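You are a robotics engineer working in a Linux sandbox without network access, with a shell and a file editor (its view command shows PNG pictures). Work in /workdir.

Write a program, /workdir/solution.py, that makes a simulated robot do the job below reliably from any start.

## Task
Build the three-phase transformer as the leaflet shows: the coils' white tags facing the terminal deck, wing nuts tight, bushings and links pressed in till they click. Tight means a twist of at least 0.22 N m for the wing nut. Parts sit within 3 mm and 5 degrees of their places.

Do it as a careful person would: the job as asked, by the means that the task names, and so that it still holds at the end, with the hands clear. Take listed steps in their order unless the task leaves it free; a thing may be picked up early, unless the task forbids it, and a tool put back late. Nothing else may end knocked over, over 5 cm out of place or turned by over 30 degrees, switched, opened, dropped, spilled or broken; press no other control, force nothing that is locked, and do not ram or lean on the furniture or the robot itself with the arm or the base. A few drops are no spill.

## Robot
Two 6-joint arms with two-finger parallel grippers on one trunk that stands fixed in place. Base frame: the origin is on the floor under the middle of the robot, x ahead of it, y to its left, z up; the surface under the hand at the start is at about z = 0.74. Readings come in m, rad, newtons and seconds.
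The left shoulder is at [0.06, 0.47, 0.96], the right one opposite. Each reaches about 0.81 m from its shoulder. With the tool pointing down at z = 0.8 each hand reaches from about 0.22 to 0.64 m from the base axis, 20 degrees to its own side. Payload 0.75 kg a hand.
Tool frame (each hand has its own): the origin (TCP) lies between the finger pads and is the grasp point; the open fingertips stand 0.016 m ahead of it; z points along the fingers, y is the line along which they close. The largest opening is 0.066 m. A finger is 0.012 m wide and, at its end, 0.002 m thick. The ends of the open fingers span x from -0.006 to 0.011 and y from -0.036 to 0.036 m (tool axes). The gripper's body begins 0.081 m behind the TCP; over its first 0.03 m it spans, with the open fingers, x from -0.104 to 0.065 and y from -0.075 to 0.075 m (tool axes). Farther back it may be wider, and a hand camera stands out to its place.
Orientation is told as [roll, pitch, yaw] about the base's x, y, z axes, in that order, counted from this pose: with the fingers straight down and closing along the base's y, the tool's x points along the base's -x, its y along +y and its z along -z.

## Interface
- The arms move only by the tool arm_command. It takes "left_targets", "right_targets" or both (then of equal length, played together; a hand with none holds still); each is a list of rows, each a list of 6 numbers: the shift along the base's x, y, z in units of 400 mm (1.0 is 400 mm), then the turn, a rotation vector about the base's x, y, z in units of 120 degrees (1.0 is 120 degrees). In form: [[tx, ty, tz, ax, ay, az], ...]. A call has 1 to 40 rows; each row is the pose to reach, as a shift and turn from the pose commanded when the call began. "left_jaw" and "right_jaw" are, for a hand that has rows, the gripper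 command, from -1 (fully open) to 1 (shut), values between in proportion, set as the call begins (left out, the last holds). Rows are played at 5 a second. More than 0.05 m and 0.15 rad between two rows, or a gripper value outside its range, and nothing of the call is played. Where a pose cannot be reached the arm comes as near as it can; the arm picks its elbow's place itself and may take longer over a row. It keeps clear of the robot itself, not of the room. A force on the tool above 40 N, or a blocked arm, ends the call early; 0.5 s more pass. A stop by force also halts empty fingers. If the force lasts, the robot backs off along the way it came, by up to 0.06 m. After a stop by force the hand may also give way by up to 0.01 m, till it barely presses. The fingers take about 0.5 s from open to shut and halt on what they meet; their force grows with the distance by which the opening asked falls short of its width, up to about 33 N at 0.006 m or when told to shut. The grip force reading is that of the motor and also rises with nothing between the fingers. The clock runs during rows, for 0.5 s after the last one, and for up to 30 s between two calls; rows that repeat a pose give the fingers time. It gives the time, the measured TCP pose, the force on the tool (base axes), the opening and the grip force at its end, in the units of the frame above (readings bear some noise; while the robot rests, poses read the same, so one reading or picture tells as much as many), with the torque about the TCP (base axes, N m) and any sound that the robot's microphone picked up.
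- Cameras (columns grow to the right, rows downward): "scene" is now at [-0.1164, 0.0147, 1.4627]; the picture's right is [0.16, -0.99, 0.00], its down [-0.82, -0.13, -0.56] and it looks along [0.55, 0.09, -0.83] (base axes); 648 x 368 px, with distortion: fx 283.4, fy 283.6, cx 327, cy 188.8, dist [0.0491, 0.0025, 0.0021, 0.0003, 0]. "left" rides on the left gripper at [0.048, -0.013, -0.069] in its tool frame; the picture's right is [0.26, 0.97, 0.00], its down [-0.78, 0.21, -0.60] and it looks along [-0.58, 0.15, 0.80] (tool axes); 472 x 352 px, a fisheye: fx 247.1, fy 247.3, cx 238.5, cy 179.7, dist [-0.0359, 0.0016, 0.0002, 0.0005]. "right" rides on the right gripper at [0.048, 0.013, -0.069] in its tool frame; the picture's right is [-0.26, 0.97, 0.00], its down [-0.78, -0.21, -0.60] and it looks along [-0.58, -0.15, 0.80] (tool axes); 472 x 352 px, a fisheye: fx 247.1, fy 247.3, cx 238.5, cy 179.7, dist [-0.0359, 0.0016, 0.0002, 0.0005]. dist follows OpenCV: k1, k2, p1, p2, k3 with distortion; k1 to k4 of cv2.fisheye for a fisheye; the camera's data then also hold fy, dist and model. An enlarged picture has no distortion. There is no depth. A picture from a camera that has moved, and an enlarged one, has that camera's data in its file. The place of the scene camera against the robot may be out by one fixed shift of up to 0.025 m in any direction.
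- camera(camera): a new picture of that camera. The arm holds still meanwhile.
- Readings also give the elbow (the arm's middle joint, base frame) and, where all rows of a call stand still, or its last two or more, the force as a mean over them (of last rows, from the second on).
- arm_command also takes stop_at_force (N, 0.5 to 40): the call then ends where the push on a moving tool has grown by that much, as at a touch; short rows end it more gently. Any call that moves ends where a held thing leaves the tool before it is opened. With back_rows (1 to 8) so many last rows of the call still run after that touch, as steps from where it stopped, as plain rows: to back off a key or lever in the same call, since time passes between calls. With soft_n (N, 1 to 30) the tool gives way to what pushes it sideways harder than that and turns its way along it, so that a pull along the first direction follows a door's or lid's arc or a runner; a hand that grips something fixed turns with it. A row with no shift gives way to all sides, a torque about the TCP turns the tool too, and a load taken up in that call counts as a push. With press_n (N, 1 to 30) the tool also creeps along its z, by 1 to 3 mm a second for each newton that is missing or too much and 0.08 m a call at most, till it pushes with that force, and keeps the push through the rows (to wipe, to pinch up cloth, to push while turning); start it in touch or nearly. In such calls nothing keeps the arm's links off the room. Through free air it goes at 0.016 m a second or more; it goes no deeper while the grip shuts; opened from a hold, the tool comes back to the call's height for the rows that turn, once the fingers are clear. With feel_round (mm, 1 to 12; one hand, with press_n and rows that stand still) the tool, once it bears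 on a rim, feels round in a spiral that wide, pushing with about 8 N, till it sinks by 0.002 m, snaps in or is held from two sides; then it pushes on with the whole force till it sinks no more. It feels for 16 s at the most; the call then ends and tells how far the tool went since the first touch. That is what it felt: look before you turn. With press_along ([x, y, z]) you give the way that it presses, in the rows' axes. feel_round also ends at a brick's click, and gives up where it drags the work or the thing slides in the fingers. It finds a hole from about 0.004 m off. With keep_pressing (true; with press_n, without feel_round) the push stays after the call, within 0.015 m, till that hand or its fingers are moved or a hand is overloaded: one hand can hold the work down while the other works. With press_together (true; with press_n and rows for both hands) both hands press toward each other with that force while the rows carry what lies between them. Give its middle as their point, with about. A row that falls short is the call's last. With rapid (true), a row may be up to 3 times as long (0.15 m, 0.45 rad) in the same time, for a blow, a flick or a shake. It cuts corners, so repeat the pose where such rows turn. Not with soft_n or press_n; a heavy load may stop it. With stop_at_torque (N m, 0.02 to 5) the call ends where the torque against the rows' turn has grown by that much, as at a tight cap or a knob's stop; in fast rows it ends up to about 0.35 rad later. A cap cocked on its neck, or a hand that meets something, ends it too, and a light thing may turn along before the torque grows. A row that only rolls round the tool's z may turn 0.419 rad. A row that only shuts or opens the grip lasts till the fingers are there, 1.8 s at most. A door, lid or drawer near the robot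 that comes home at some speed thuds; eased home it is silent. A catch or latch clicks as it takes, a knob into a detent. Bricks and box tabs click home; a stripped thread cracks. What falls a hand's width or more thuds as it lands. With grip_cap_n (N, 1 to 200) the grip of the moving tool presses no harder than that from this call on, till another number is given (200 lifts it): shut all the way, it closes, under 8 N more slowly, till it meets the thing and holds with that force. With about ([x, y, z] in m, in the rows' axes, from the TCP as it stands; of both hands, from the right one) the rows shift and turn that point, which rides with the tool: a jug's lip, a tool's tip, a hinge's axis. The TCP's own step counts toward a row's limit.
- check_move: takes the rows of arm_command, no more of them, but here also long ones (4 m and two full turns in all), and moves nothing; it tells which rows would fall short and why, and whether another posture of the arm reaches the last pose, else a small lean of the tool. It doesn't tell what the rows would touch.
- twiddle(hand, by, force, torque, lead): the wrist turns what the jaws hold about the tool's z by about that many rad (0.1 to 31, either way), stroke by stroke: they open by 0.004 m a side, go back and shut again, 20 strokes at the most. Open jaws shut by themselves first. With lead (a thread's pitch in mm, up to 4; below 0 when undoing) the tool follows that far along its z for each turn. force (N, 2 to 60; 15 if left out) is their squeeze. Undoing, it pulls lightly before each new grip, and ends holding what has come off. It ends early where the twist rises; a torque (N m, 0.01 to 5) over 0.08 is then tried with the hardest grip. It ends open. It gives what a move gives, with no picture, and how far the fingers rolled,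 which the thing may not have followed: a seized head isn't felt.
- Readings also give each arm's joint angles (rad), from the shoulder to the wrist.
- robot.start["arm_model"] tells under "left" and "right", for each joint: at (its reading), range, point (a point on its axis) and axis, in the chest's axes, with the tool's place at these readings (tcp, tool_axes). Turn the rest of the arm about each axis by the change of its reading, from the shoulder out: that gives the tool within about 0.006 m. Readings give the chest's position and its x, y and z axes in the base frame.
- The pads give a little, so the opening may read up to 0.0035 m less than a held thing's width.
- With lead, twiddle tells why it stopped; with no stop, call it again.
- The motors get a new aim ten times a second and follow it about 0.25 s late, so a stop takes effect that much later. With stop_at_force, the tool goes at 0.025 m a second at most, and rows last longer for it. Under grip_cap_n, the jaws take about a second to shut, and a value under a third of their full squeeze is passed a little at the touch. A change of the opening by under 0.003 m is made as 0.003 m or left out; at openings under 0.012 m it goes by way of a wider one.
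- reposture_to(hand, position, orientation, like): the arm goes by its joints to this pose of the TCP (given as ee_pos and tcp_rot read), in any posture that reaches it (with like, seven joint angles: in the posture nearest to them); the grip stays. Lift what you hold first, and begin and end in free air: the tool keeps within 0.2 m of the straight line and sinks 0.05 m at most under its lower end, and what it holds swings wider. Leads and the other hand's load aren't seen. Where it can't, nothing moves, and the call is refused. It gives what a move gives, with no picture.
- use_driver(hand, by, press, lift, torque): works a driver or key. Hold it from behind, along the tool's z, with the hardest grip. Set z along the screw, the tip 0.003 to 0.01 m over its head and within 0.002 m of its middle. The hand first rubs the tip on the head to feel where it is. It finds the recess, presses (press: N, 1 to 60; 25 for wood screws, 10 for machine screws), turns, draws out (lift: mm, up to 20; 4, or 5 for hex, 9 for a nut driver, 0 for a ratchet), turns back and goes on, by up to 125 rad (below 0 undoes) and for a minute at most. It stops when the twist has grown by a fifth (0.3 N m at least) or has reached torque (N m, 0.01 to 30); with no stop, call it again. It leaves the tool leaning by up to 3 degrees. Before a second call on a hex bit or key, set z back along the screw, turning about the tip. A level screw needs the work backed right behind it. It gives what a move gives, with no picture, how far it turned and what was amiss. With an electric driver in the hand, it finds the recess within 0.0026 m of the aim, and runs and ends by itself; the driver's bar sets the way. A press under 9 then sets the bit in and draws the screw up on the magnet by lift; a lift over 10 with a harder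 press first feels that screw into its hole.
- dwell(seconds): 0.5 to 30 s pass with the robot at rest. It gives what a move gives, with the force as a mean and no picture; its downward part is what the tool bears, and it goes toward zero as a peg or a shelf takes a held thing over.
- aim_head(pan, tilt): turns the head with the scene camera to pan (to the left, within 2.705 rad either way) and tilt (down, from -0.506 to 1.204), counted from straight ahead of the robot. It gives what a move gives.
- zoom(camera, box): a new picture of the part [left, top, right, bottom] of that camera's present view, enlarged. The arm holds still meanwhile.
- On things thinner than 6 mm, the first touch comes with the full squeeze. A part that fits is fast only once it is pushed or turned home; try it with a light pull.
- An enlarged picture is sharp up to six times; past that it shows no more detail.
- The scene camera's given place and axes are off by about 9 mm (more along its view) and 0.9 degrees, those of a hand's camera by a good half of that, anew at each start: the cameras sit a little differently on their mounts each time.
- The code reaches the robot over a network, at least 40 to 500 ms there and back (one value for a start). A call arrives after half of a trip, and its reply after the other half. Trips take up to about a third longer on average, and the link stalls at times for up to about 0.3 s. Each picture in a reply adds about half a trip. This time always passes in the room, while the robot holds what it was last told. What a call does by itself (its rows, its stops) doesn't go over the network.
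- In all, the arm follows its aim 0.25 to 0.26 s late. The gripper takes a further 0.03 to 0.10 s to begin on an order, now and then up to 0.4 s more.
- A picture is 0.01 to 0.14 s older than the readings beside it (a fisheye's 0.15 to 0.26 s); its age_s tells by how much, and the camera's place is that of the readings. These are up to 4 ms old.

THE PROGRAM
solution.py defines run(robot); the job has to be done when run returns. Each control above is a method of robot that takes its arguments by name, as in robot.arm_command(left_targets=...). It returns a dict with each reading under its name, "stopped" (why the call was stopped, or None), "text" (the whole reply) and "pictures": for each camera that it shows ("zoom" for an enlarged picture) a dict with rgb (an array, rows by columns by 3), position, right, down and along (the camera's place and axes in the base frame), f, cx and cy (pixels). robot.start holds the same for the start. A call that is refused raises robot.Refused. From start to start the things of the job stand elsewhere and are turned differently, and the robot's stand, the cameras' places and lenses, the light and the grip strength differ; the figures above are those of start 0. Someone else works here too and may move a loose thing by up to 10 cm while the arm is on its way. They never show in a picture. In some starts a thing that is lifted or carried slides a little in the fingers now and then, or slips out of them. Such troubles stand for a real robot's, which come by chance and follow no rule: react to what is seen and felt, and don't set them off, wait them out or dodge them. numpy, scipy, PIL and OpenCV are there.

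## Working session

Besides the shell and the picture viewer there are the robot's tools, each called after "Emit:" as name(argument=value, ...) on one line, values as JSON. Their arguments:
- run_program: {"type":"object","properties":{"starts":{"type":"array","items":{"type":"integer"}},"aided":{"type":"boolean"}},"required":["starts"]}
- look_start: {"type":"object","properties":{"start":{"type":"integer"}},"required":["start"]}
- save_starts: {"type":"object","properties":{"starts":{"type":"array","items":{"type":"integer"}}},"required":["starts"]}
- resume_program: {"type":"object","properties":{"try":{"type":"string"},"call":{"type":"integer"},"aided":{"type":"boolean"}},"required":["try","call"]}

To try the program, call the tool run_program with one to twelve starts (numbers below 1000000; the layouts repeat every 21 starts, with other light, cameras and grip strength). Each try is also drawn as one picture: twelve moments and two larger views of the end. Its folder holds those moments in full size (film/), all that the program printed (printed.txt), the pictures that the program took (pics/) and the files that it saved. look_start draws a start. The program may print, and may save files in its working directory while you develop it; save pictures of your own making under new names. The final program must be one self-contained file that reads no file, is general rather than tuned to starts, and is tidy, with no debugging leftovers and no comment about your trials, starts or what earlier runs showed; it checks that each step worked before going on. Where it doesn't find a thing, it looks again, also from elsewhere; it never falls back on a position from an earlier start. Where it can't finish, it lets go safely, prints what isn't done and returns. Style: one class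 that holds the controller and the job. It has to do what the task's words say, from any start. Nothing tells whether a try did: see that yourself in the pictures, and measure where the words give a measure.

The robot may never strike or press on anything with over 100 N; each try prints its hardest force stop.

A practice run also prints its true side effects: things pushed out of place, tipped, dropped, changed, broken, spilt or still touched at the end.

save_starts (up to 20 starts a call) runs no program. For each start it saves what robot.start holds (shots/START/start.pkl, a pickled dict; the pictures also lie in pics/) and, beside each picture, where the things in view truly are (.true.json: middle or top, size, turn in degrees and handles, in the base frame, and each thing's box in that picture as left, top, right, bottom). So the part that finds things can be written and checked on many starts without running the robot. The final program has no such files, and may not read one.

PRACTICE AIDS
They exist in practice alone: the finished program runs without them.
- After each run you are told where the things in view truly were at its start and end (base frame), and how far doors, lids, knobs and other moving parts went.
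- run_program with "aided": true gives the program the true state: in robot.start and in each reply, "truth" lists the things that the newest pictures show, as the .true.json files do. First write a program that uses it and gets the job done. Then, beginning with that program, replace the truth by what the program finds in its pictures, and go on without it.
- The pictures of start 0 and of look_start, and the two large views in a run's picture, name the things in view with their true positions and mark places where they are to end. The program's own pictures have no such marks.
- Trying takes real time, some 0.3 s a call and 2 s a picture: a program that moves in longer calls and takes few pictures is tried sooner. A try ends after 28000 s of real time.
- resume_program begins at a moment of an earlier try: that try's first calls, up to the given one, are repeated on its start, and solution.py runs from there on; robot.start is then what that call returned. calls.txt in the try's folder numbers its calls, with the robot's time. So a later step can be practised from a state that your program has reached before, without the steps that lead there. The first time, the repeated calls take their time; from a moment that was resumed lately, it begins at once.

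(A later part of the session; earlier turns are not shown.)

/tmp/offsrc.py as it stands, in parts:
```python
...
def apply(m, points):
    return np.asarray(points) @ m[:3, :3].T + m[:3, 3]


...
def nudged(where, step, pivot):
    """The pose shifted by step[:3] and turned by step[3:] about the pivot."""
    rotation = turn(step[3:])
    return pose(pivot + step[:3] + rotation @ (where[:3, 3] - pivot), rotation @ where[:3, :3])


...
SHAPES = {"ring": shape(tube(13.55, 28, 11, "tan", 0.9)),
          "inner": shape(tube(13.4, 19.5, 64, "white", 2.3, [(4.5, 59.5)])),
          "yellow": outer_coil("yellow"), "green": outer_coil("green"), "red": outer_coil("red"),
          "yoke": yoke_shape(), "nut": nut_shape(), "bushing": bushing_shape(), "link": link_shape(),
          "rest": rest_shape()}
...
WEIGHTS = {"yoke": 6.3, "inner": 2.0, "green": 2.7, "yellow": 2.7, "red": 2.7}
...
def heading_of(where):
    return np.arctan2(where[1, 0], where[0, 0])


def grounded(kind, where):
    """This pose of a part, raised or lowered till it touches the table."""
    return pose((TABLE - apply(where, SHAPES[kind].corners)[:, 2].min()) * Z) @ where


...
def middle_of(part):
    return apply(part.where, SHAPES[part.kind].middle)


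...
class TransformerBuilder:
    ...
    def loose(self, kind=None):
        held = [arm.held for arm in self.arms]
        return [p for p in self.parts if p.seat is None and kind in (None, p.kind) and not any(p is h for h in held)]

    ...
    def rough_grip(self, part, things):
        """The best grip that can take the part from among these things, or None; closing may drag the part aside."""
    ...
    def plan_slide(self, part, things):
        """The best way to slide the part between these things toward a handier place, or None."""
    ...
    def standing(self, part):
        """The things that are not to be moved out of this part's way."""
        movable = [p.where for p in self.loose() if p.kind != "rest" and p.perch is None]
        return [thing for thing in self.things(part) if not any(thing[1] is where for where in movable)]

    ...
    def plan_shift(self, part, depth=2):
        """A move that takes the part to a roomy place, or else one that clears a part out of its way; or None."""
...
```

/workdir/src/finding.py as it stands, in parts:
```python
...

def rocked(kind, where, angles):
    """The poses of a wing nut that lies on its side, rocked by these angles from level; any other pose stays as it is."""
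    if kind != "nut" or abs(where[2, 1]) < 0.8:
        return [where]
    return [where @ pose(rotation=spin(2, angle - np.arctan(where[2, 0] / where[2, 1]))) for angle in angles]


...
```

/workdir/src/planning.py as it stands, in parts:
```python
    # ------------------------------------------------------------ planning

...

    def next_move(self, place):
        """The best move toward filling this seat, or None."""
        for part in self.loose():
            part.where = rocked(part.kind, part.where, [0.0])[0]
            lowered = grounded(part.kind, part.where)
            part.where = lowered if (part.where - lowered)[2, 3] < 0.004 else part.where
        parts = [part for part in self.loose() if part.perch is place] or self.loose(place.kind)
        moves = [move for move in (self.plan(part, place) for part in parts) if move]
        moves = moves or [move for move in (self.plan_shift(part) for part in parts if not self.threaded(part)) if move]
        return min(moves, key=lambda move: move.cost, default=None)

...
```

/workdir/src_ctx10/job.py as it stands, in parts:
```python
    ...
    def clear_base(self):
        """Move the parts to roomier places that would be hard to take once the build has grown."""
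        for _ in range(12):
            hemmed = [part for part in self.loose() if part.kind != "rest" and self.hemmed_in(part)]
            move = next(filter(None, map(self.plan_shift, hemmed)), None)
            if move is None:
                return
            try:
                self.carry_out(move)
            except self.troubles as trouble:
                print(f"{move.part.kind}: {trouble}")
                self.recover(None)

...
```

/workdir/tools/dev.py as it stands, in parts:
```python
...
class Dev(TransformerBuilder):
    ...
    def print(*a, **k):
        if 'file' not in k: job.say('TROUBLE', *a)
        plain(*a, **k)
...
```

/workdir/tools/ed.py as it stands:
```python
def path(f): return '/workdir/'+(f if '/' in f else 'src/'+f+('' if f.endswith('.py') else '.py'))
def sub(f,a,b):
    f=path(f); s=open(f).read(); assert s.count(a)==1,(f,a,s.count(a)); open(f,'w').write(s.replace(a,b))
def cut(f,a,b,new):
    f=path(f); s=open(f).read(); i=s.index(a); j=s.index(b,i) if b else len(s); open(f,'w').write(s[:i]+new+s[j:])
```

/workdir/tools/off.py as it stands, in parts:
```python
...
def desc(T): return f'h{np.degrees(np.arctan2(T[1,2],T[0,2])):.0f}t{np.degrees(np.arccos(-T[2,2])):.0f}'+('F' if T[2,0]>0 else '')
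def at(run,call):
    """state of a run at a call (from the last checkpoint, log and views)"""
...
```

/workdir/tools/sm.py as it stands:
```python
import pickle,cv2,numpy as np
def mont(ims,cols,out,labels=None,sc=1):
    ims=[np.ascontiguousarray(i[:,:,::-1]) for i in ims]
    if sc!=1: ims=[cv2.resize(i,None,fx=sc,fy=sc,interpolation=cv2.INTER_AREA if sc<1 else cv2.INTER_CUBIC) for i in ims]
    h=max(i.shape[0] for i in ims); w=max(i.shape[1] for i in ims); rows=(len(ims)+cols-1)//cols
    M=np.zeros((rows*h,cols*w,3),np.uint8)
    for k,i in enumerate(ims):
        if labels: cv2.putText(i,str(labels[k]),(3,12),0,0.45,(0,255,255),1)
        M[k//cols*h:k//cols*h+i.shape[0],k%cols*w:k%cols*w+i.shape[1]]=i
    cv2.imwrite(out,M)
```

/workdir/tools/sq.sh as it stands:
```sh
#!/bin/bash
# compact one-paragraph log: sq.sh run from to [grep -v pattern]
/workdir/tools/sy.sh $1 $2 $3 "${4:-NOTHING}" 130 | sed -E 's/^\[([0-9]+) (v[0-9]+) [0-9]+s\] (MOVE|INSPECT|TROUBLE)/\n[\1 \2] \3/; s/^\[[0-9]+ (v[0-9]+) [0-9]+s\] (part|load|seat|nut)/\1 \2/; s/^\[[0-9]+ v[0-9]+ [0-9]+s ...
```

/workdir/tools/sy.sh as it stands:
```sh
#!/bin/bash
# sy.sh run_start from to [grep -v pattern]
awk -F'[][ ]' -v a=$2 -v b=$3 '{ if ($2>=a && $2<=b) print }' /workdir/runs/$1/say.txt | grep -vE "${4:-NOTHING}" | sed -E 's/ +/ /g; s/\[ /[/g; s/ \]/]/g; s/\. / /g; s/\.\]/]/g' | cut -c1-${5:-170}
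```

```bash
cd /workdir && python tools/rep.py 031 2>&1 | cut -c1-400 | head -70
```

```text
031_start7 rin ok rin ok v rin ok v inn ok inn ok v 
  <242 v73 TROUBLE look round inner> v inn ok v gre ok yel ok v red ok ok ok ok Syok yok ok nut [600:the held thing left the tool; ] [685:the held thing left the tool; ] [729:the held thing left the tool; ] ok nut ok bus ok bus ok bus ok lin ok lin ok ok ok ok ok ok ok ok ok 
  <1163 v238 TROUBLE The transformer is built.> | 2332s real 2084
031_start9 rin ok rin ok rin ok inn ok inn ok inn ok gre 
  <227 v72 INSPECT green False 0.75 [ 0.2 -0.6 -0.2] [-0.   0.3  4.1] [('TRUE', [569, 19, 813], -85.0, 0)]> 
  <227 v72 TROUBLE green: the part does not sit right> 
  <236 v81 INSPECT green False 0.76 [ 0.2 -0.6 -0.2] [0.  0.3 4.1] [('TRUE', [569, 19, 813], -85.0, 0)]> gre ok yel ok red ok ok ok ok Syok Syok v yok [387:the held thing left the tool; ] 
  <387 v117 TROUBLE yoke: the part slipped out of the fingers> yok ok nut 
  <425 v136 TROUBLE look round nut> nut ok v nut 
  <687 v172 TROUBLE nut: the part slipped out of the fingers> 
  <698 v180 SURVEY missing ['nut']> 
  <699 v181 INSPECT nut False 0.83 [-0.   0.   5.3] [ -0.1   0.3 126.9] [('TRUE', [570, -48, 890], -53.0, 0)]> nut ok bus [965:the force on the tool passed its limit at 40 N (] 
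  <972 v217 INSPECT bushing False 0.56 [-0.3 -0.2  2. ] [-0.   0.8 -0. ] [('TRUE', [506, 20, 790], -169.0, 0)]> 
  <972 v217 TROUBLE bushing: the part does not sit right> 
  <981 v226 INSPECT bushing False 0.56 [-0.3 -0.2  2. ] [-0.   0.8  0. ] [('TRUE', [506, 20, 790], -169.0, 0)]> bus ok bus ok Rbus bus [1060:the held thing left the tool; ] 
  <1060 v244 TROUBLE bushing: the part slipped out of the fingers> bus ok lin ok lin ok ok ok ok ok ok ok ok ok 
  <1167 v278 TROUBLE The transformer is built.> | 2189s real 2045
031_start25 rin ok rin ok rin ok inn ok inn ok v inn ok gre ok v yel ok v red ok ok ok ok Syok 
  <363 v110 TROUBLE yoke: no part is within reach> 
  <374 v118 TROUBLE yoke: no part is within reach> 
  <382 v126 TROUBLE yoke: no part is within reach> 
  <390 v134 TROUBLE yoke: no part is within reach> 
  <398 v142 GAVE UP yoke dev: enough tries> bus ok bus ok bus ok lin 
  <504 v163 TROUBLE look round link> lin 
  <613 v185 TROUBLE link: the part does not go in> 
  <620 v187 TROUBLE look round link> lin ok v lin ok ok ok ok ok ok ok ok ok 
  <736 v225 TROUBLE Not done: yoke, nut, nut> | 1377s real 1374
031_start27 Syok Rnut Syok rin ok rin ok v rin ok inn ok inn ok inn ok Sgre v gre ok yel ok v red ok ok ok ok Syok Syok Syok Syok Syok yok ok nut ok nut ok bus ok bus ok v bus ok lin ok lin ok ok ok ok ok ok ok ok ok 
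  <1268 v244 TROUBLE The transformer is built.> | 2127s real 2022
```

```bash
cd /workdir; cd tools; ./sq.sh 031_start25 340 366 | cut -c1-900 | tail -5; grep "MOVE yoke" ../runs/025_start4/say.txt ../runs/031_start{7,9,27}/say.txt | cut -c12-150; python - <<'E' 2>&1 | tail -30
from off import *
s=at('031_start25',398); p=s.loose('yoke')[0]
print([(q.kind,(middle_of(q)[:2]*1000).round()) for q in s.loose()], np.degrees(heading_of(p.where)), s.base[:2,3])
for things in (s.things(p), s.standing(p)):
    n=[len([o for a in s.arms for o in f(a,p) if o[0]<np.inf]) for f in (s.towing_offers,s.pressing_offers)]
    m=s.plan_slide(p,things); l=s.rough_grip(p,things)
    print(n, m and (m.way,m.cost,m.stroke,desc(m.take)), l and l.cost)
print(s.plan_shift(p))
E
```

```text
[341 v105] INSPECT green True 0.73 [0.3 -0.3 1.1] [-0.1 0.4 0.4] [('TRUE', [621, -30, 813], -89.0, 0)]; 
[342 v106] INSPECT yellow True 0.81 [0.3 -0.3 -0.1] [-0.1 0.5 1.1] [('TRUE', [620, 38, 813], -89.0, 0)]; 
[343 v107] INSPECT red True 0.8 [0.5 1 1.3] [0.1 0.1 0.2] [('TRUE', [621, -97, 813], -89.0, 0)]; 
[343 v107] MOVE yoke right slide press 4.4 [693 -219 751] h8t36F [-25 -43 0] w34 gain 0.07; v108 part yoke 0.64/241 [0 0.8 2.2] [-0.2 0.1 -0.3]; g [-0.9 0 0.4] [4 -3 0] F [-7 -3 2] w34.0; v109 part yoke 0.83/170 [0.5 0 -0.6] [1 -3.5 0.1]; g [-0.9 -1.5 -0.2] [-4 -0 1] F [-7 -3 0] w34.0; g [1.1 -1.1 0.4] [-6 1 -2] F [-6 -3 1] w34.0; push 15.04 [-3.5 -9.3 -0.9] [-5 19 -29] F [7 8 16] w34.6; push 15.04 [-20.6 -34.9 -0.8] [-5 23 -40] F [7 7 14] w34.8; g [1.2 0.3 2.4] [1 -4 -0] F [2 1 -2] w34.0; g [1.6 -3.4 -1.5] [-0 0 -5] F [6 2 -2] w34.0; v110 part yoke 0.87/174 [3.2 12.2 0.1] [0.3 0.6 -0.4]; 
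[363 v110] TROUBLE yoke: no part is within reach; g [1.4 1.4 -0.2] [2 -2 -1] F [5 2 -2] w50.0; 
_start4/say.txt:[335 v107 758s] MOVE yoke right slide 3.2 [ 694. -217.  751.] h6t33 [-25. -43.   0.] w39 gain 0.07
_start4/say.txt:[347 v110 792s] MOVE yoke right slide 2.7 [ 674. -231.  751.] h3t29 [  -0. -150.    0.] w43 gain 0.11
_start4/say.txt:[371 v121 828s] MOVE yoke right slide 2.3 [ 675. -285.  751.] h33t27F [  -0. -150.    0.] w32 gain 0.15
_start4/say.txt:[384 v124 869s] MOVE yoke right slide 2.4 [ 672. -384.  751.] h-2t30 [ -36. -135.    0.] w13 gain 0.18
_start4/say.txt:[396 v127 900s] MOVE yoke right slide 1.8 [ 644. -471.  751.] h11t12 [ -36. -135.    0.] w44 gain 0.18
_start4/say.txt:[408 v130 926s] MOVE yoke right slide 2.7 [ 623. -567.  751.] h8t7 [-49. -49.   0.] w41 gain 0.10
_start4/say.txt:[420 v133 948s] MOVE yoke right slide 2.8 [ 592. -591.  751.] h-35t18F [-78. -45.   0.] w39 gain 0.10
_start4/say.txt:[432 v136 975s] MOVE yoke right seat d25 L20 17.9 [ 538. -617.  753.] h-83t44 h71t48 [621. -31. 877.] w24 a0 M11.5/12.2
_start7/say.txt:[397 v122 891s] MOVE yoke right slide tow 2.1 [ 685. -400.  751.] h69t35 [-126.   34.    0.] w24 gain 0.16
_start7/say.txt:[428 v125 951s] MOVE yoke right seat d0 L0 4.2 [ 557. -366.  751.] h71t55 h89t55 [570. -85. 852.] w24 a0 M11.4/12.2
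_start9/say.txt:[297 v102 632s] MOVE yoke right slide tow 2.0 [ 698. -335.  751.] h-1t25 [ -36. -135.    0.] w24 gain 0.15
_start9/say.txt:[329 v105 687s] MOVE yoke right slide tow 1.8 [ 662. -471.  751.] h-1t15 [-140.    0.    0.] w24 gain 0.14
_start9/say.txt:[361 v108 732s] MOVE yoke right relay 15.3 [ 521. -471.  751.] h-0t5 h120t5 [ 420. -520.  740.] w24 a0 M11.0/12.2
_start9/say.txt:[379 v115 757s] MOVE yoke right seat d22 L10 12.9 [ 420. -519.  751.] h119t55 h83t56 [576.  22. 874.] w24 a0 M10.5/12.2
_start9/say.txt:[398 v125 781s] MOVE yoke right seat d22 L10 14.2 [ 422. -520.  752.] h116t55 h83t56 [576.  22. 874.] w24 a0 M10.4/12.2
_start27/say.txt:[59 v25 110s] MOVE yoke right slide press 4.7 [ 653. -142.  751.] h13t36 [ -8. -29.   0.] w27 gain 0.04
_start27/say.txt:[94 v33 201s] MOVE yoke right slide press 4.7 [ 641. -163.  750.] h6t27F [ -0. -30.   0.] w39 gain 0.03
_start27/say.txt:[415 v118 778s] MOVE yoke right slide press 4.3 [ 647. -186.  751.] h-5t29 [-77. -21.   0.] w33 gain 0.06
_start27/say.txt:[438 v121 817s] MOVE yoke right slide press 4.2 [ 593. -198.  751.] h43t29F [ 40. -69.   0.] w31 gain 0.08
_start27/say.txt:[461 v124 849s] MOVE yoke right slide press 4.1 [ 629. -257.  751.] h44t21F [ -0. -80.   0.] w32 gain 0.08
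_start27/say.txt:[484 v127 877s] MOVE yoke right slide tow 1.9 [ 631. -330.  751.] h-69t15F [  -0. -150.    0.] w24 gain 0.15
_start27/say.txt:[518 v130 928s] MOVE yoke right slide tow 1.9 [ 635. -478.  751.] h-70t5F [-106.  -28.    0.] w24 gain 0.13
_start27/say.txt:[547 v133 964s] MOVE yoke right seat d22 L10 13.2 [ 529. -505.  752.] h-70t56 h83t56 [579.  21. 874.] w24 a0 M10.8/12.2
[('link', array([ 457., -440.])), ('link', array([ 588., -388.])), ('bushing', array([ 545., -502.])), ('bushing', array([ 475., -184.])), ('bushing', array([ 525., -258.])), ('nut', array([ 614., -326.])), ('nut', array([ 401., -308.])), ('yoke', array([ 671., -247.])), ('rest', array([ 553., -405.]))] 99.15550162554293 [ 0.619 -0.032]
[0, 0] None None
[0, 0] None None
namespace(cost=np.float64(0.12436810734323178), part=namespace(kind='nut', where=array([[-0.784, -0.   , -0.621,  0.621],
       [-0.621,  0.   ,  0.784, -0.335],
       [-0.   ,  1.   , -0.   ,  0.748],
       [ 0.   ,  0.   ,  0.   ,  1.   ]]), perch=None, seat=None), arm=namespace(hand='right', offsets=array([-0.014, -0.004,  0.   ,  0.03 ,  0.02 , -0.009]), strength=12.2, held=None, grip=array([[-0.354, -0.604,  0.714, -0.031],
       [-0.867,  0.498, -0.008,  0.   ],
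       [-0.351, -0.622, -0.7  ,  0.042],
       [ 0.   ,  0.   ,  0.   ,  1.   ]]), hold=0.0572, mount=array([[-0.257, -0.775, -0.578,  0.047],
       [ 0.967, -0.206, -0.153,  0.014],
       [ 0.   , -0.598,  0.802, -0.068],
       [ 0.   ,  0.   ,  0.   ,  1.   ]]), lens=array([[-0.259, -0.779, -0.571,  0.055],
       [ 0.966, -0.208, -0.153,  0.013],
       [ 0.   , -0.591,  0.806, -0.074],
       [ 0.   ,  0.   ,  0.   ,  1.   ]]), motors=array([-0.461, -0.57 ,  1.895, -0.027,  1.796, -0.478]), opening=0.05, force=array([ 1.6, -0.7,  1.8]), torque=array([-0.05, -0.1 , -0.01]), command=array([-0.462, -0.573,  1.894, -0.025,  1.798, -0.474]), lean=array([-1., -1.,  1.,  1.,  1.,  1.])), take=array([[-0.758,  0.622,  0.198,  0.612],
       [ 0.608,  0.783, -0.134, -0.324],
       [-0.238,  0.019, -0.971,  0.759],
       [ 0.   ,  0.   ,  0.   ,  1.   ]]), grip=None, width=np.float32(0.03617538), aside=0.0, release=None, stroke=None, end=array([[ 0.146, -0.   , -0.989,  0.411],
       [-0.989, -0.   , -0.146,  0.002],
       [-0.   ,  1.   , -0.   ,  0.748],
       [ 0.   ,  0.   ,  0.   ,  1.   ]]), put=array([[-0.905, -0.367,  0.215,  0.397],
       [-0.352,  0.93 ,  0.105, -0.001],
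       [-0.238,  0.019, -0.971,  0.759],
       [ 0.   ,  0.   ,  0.   ,  1.   ]]))
```

```bash
cd /workdir/tools && cat > e_.py <<'E'
from ed import *
sub('finding', "def rocked(", '''def settled(kind, where):
    """The pose in which a part rests on the table, if the fitted one is near to that."""
    up = where[:3, np.argmax(np.abs(where[2, :3]))]
    lean = np.cross(up * np.sign(up[2]), Z)
    if kind in WEIGHTS and np.linalg.norm(lean) < 0.08:
        where = nudged(where, np.r_[0, 0, 0, lean], apply(where, SHAPES[kind].middle))
    where = rocked(kind, where, [0.0])[0]
    return grounded(kind, where) if (where - grounded(kind, where))[2, 3] < 0.004 else where


def rocked(''')
sub('planning', '''        for part in self.loose():
            part.where = rocked(part.kind, part.where, [0.0])[0]
            lowered = grounded(part.kind, part.where)
            part.where = lowered if (part.where - lowered)[2, 3] < 0.004 else part.where
        parts = [part''', '''        self.level_parts()
        parts = [part''')
sub('planning', '''    def next_move(self, place):''', '''    def level_parts(self):
        for part in self.loose():
            part.where = part.where if part.perch else settled(part.kind, part.where)

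    def next_move(self, place):''')
sub('job', '''        for _ in range(12):
            hemmed''', '''        for _ in range(16):
            self.level_parts()
            hemmed''')
E
python e_.py; ./sq.sh 031_start25 498 680 | cut -c1-1200 | head -12
```

```text
g [1.4 0.6 2.2] [3 -9 6] F [3 5 -3] w42.6; 
[501 v162] INSPECT bushing True 0.6 [-0.2 0.1 0.3] [0 0.8 -0] [('TRUE', [556, -98, 789], 167.0, 0)]; 
[501 v162] MOVE link right seat d0 L0 2.7 [457 -440 748] h109t37F h-0t55 [521 2 772] w36 a0 M7.9/12.2; v163 part link 0.03/115 [-10.8 18 0.8] [0.3 0.1 6.6]; 
[504 v163] TROUBLE look round link; 
[505 v164] MOVE link right seat d0 L0 2.6 [432 -387 748] h112t43F h-0t45 [521 2 772] w36 a0 M7.7/12.2; v165 part link 0.85/113 [0.5 -1.5 0.3] [2.3 1.3 -0.3]; g [-0.6 -0.8 0.8] [1 -0 5] F [1 -0 0] w51.7; v166 part link 0.81/116 [-0.3 -0.1 -0.3] [1.4 0.9 -0.1]; g [1.1 -0 0.3] [-2 -4 -4] F [2 -1 3] w51.5; shut w 34.8 g 32.5 T [-0.01 -0.1 -0.02]; g [0.7 0.3 0.5] [3 7 -0] F [4 -1 -3] w34.8; v167 load True 0.67 4 [-1.1 -0.2 -0.7] [-0.3 1.4 -0.1]; g [-0.2 -3.4 -0.9] [-5 -3 2] F [2 4 -3] w34.8; v168 load True 0.58 8 [-0.5 -0.4 1.2] [-0.3 0.9 -0.6]; v169 seat 0.80/267 [-0.5 -0.7 -0.5] [-0.3 -0 -0.4]; g [0.5 -1.5 -2.6] [-3 7 -9] F [-4 -5 2] w34.8; g [1 0.2 0.8] [3 4 -4] F [4 7 -3] w34.8; g [0.6 0.6 1.3] [7 5 -2] F [2 4 -3] w34.8; g [-0.7 1 4.5] [0 -1 6] F [-4 -5 7] w34.8; press from 7.8; push 3 [-0.9 1.1 7.9] [1 -6 6] F [-0 0 8] w34.8; push 6 [-0.8 1.1 7.8] [1 -2 7] F [0 -0 9] w34.8; press False to 7.8; g [-2 1 -1.9] [-2 12 0] F [0 0 -3] w34.8; v170 load True 0.53 8 [-0.4 -0.3 1] [-0 0 -0.1]; v171 seat 0.79/267 [-0.4 -0.6 -0.6] [-0.4 -0 -0.3]; g [1.2 0.8 3.5] [9 -6 -6] F [1 2 1] w34.8; g [1 0.4 1.1] [2 -5 -3] F [0 1 1] w34.8; g [0 1.2 2.3] [-0 -3 2] F [4 8 -3] w34.8; g [0 0.1 4.1] [-1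 -6 3] 
F [-2 -1 3] w34.8; press from 7.4; push 3 [-0 0.4 7.4] [-1 -8 4] F [1 2 4] w34.8; push 6 [-0.1 0.4 7.3] [-0 -11 5] F [4 5 6] w34.8; press False to 7.9; g [-0.8 1.4 4.1] [9 -7 4] F [2 5 -3] w34.8; v172 load True 0.56 8 [0.1 0.8 -0.2] [0.5 0 0.3]; v173 seat 0.81/287 [-0.3 -0.9 -0.8] [-0.4 0 -0.3]; g [-5 -1.3 -3.3] [-12 4 4] F [0 1 3] w34.8; g [-2.6 4.6 0.3] [-1 1 11] F [-4 -6 2] w34.8; g [-2 2.8 3.2] [6 -7 -1] F [4 7 -4] w34.8; g [-0.9 4.7 4.4] [-2 -9 10] F [-4 -6 9] w34.8; press from 7.7; push 3 [-0.8 4.6 7.5] [-1 -6 10] F [-1 0 8] w34.8; push 6 [-0.9 4.5 7.7] [-1 -7 20] F [3 2 8] w34.8; press False to 7.8; g [-2.3 1 -4.3] [-12 9 9] F [1 2 -3] w34.8; v174 load True 0.53 8 [0.6 -0.2 -1.2] [-0.5 2.4 -0.1]; v175 seat 0.78/262 [-0.4 -0.6 -0.6] [-0.4 0 -0.2]; g [0.1 1.6 3.1] [8 -5 2] F [-3 -6 2] w34.8; g [-0.5 1.2 -0.5] [-0 1 3] F [-2 -4 1] w34.8; g [-0.1 0.6 2.3] [7 -5 -5] F [4 7 -4] w34.8; g [0.9 2.2 4.4] [1 -6 7] F [-5 -7 6] w34.8; press from 7.7; push 3 [0.9 2.3 7.6] [1 -12 10] F [3 5 7] w34.8; push 6 [0.9 2.2 7.7] [2 -7 18] F [2 4 7] w34.8; press False to 7.7; g [-0.3 -0.6 0.1] [4 3 3] F [3 6 -3] w34.8; v176 load True 0.59 8 [-2 -1.7 3.8] [0.4 -8 0]; v177 seat 0.79/268 [-0.3 -0.8 -0
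.8] [-0.4 -0 -0.4]; g [-3.3 -0.8 -3.9] [-12 -0 3] F [-4 -6 1] w34.8; g [2.3 3 5.2] [7 -1 5] F [1 -0 -2] w34.8; g [0.9 -0.3 -0.3] [9 -2 -6] F [4 6 -3] w34.8; g [2.4 0.8 3.3] [-3 -4 3] F [-5 -7 7] w34.8; press from 6.6; push 3 [2.6 1 6.4] [-2 -11 1] F [3 5 7] w34.8; push 6 [1.8 0.7 6.3] [-2 -11 5] F [2 2 8] w34.8; press False to 6.4; g [1.3 -1.6 -4.7] [-14 0 0] F [4 6 -3] w34.8; v178 load True 0.54 8 [-0 -0 -0.1] [0.2 0 0.1]; v179 seat 0.83/285 [-0.3 -0.8 -0.7] [-0.4 -0 -0.3]; g [-0.3 1 -0.4] [1 8 1] F [3 6 -2] w34.8; g [0.6 0.1 0.2] [2 1 -3] F [4 6 -3] w34.8; g [0.2 -1.6 3.1] [-2 -17 1] F [-1 1 8] w34.8; press from 6.4; push 3 [0.1 -1.5 6.4] [-2 -17 1] F [-0 0 7] w34.8; push 6 [-0.1 -1.8 6.4] [-1 -11 -2] F [0 -1 9] w34.8; press False to 6.2; g [-2.4 -1.5 -3.3] [-12 2 4] F [1 2 -3] w34.8; v180 load True 0.53 8 [-0 -0 0] [0.1 0 0]; v181 seat 0.83/296 [-0.3 -0.7 -0.2] [-0.4 -0 -0.2]; g [-0.8 -2.4 -1.3] [-4 2 -2] F [-3 -5 2] w34.8; g [1 0.4 0.2] [7 -2 -6] F [-2 -4 1] w34.8; g [0.9 0.6 1.9] [7 -3 -3] F [4 6 -3] w34.8; g [1.2 0.3 2.7] [4 -6 -4] F [-4 -5 5] w34.8; press from 6.0; push 3 [1.2 0.2 6.1] [3 -7 -5] F [1 1 4] w34.8; push 6 [1.2 0.5 5.9] [-0 -10 2] F [2 4 8] w34.8; press False to
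 5.7; g [-0.1 2 0.6] [5 -3 -2] F [3 5 -2] w34.8; v182 load True 0.55 8 [0.1 0 -0.2] [0 0 -0]; v183 seat 0.85/312 [-0.4 -1 -0.6] [-0.4 -0 -0.2]; g [0.3 2 2.7] [12 -3 -7] F [4 7 -4] w34.8; g [-0.7 0.4 1.1] [-2 1 10] F [4 7 -3] w34.8; g [0.9 -0.2 2.9] [-3 -6 1] F [-5 -6 6] w34.8; press from 6.2; push 3 [0.4 -0.3 6.3] [-3 -6 -4] F [-2 -4 5] w34.8; push 6 [0.5 -0.1 6.2] [-4 -8 -2] F [0 1 10] w34.8; press False to 6.6; g [-0.4 -0.4 0.3] [-4 -4 -5] F [-0 -0 -2] w34.8; v184 load True 0.55 8 [0 0 -0.1] [0 0 0]; v185 seat 0.84/302 [-0.1 -0.6 -0.4] [-0.3 -0 -0.2]; g [-1.1 1.5 -1.9] [-1 5 9] F [-3 -5 2] w34.8; g [0.6 -0.4 -0.2] [3 2 -5] F [3 5 -3] w34.8; g [1.6 -0.4 2.8] [4 -5 -2] F [0 1 2] w34.8; press from 6.1; push 3 [1.8 -0.5 5.7] [4 -8 -3] F [1 0 2] w34.8; push 6 [1.6 -0.5 5.8] [3 -8 -4] F [1 -2 6] w34.8; press False to -0.2; g [0.4 -0 0.6] [-2 -3 -5] F [4 6 -3] w34.8; 
[613 v185] TROUBLE link: the part does not go in; put away, strength 12.2; v186 load True 0.54 8 [2.1 1.8 -5] [-0.7 2 -0.1]; g [0.6 -1 -2] [0 -5 5] F [-2 -5 2] w34.8; g [1.8 0.7 0.8] [-6 -7 -3] F [-3 -6 3] w34.8; g [2.4 2.3 2.7] [3 -5 -1] F [2 7 -3] w52.8; v187 part link 0.08/111 [-5.4 4 -1.1] [-0.7 -0.1 11.8]; 
[620 v187] TROUBLE look round link; g [-0.5 -0.7 -1.3] [-8 7 -2] F [0 0 -2] w65.7; SURVEY missing []; 
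[633 v196] MOVE link right seat d0 L0 2.7 [373 10 747] h-17t34 h-0t55F [521 2 772] w36 a0 M10.0/12.2; v197 part link 0.76/74 [0.5 -0.2 -2.4] [0.6 1 0.8]; g [-0.1 0.9 2.9] [-5 5 -1] F [-2 -5 2] w51.9; v198 part link 0.75/74 [-0.4 0.2 0.2] [0.1 -0.1 -0.2]; g [0.8 0.6 2.7] [8 -2 0] F [-1 -3 2] w51.9; shut w 34.8 g 32.9 T [-0.05 0.05 -0.02]; g [1.3 0.5 0.1] [1 -2 5] F [2 6 -3] w34.8; v199 load True 0.77 4 [-0.7 -0.2 -0.2] [0.5 -0.4 0.2]; g [0.5 -2 1.3] [-3 2 -4] F [-5 -5 1] w34.8; v200 load True 0.71 4 [0.4 0.4 -0.6] [-1.3 0.6 -0.6]; v201 seat 0.82/178 [0.2 0.7 0.1] [-0.2 -0.3 -0.2]; g [-0.6 1.7 3.5] [6 -4 -0] F [3 7 -3] w34.8; g [-2.3 0.2 -2.1] [-1 4 6] F [-0 2 2] w34.8; g [-1.4 -0.4 -2.6] [-7 3 -1] F [-4 -4 2] w34.8; g [0.5 2.1 3] [12 -8 -5] F [-2 -4 1] w34.8; press from 6.3; push 3 [0.4 2.6 5.9] [1 -12 8] F [3 3 4] w34.8; push 6 [0.4 2.6 5.9] [1 -11 8] F [2 4 6] w34.8; press False to 6.0; g [0.1 2.6 1.5] [4 -3 3] F [2 3 -4] w34.8; v202 load True 0.71 4 [0.1 0.1 -0.1] [-0.3 0.1 -0.2]; v203 seat 0.83/180 [-0 0.8 0.4] [-0.2 -0.3 -0.2]; g [1.8 3.9 8.2] [17 -16 -3] F [2 4 -2] w34.8; g [-3.2 0.2 -3.6] [-7 12 10] F [-0 -2 2] w34.8; g [-0.3 -0.2 1] [1 -4 -4] F [-3 -4 1] w34.8; g [0.4 2.1 2.
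6] [7 -8 4] F [-3 -6 3] w34.8; press from 5.9; push 3 [0.7 2.8 5.8] [8 -7 5] F [2 3 2] w34.8; push 6 [0.6 2.6 5.7] [4 -9 14] F [3 6 7] w34.8; press False to 6.2; g [1.3 2.1 1.8] [3 -8 5] F [3 7 -4] w34.8; v204 load True 0.68 4 [0 0.1 -0.1] [-0.3 -0 -0.1]; v205 seat 0.83/179 [0.1 0.9 0.2] [-0.3 -0.3 -0.2]; g [0.8 1.5 3.4] [12 -4 -2] F [4 6 -3] w34.8; g [-0.5 -0.4 -2] [-4 5 -1] F [-1 -2 -0] w34.8; g [0.6 -0.2 1.7] [2 3 -5] F [-3 -5 2] w34.8; press from 5.0; push 4 [1.1 -1.3 4.4] [-6 1 0] F [-8 -8 8] w34.8; push 7 [1 -1 4.3] [-9 -1 -1] F [-7 -9 10] w34.8; push 10 [1.1 -0.9 4.4] [-9 -1 0] F [-6 -8 11] w34.8; push 13 [1.1 -1 4.3] [-6 -1 -2] F [-4 -4 14] w34.8;  ['heard: snap'] ; push 16 [0.1 -1.6 -2.2] [-9 6 -2] F [-3 -3 13] w34.8; press True to -2.1; 
```

```bash
cd /workdir && wc -l src/*.py && ls runs 2>/dev/null | tail -5; ls | head -50
```

```text
    40 src/consts.py
   334 src/control.py
   184 src/finding.py
   106 src/grips.py
   213 src/handling.py
    11 src/head.py
   126 src/job.py
   142 src/kin.py
   116 src/models.py
   183 src/mounting.py
   314 src/planning.py
   151 src/shapes.py
    94 src/survey.py
   188 src/vision.py
  2202 total
030_start0
031_start25
031_start27
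031_start7
031_start9
__pycache__
build.sh
exp
pics
runs
shots
solution.py
src
src_ctx10
src_ctx6
src_ctx7
src_ctx8
src_ctx9
start0
tools
v
```

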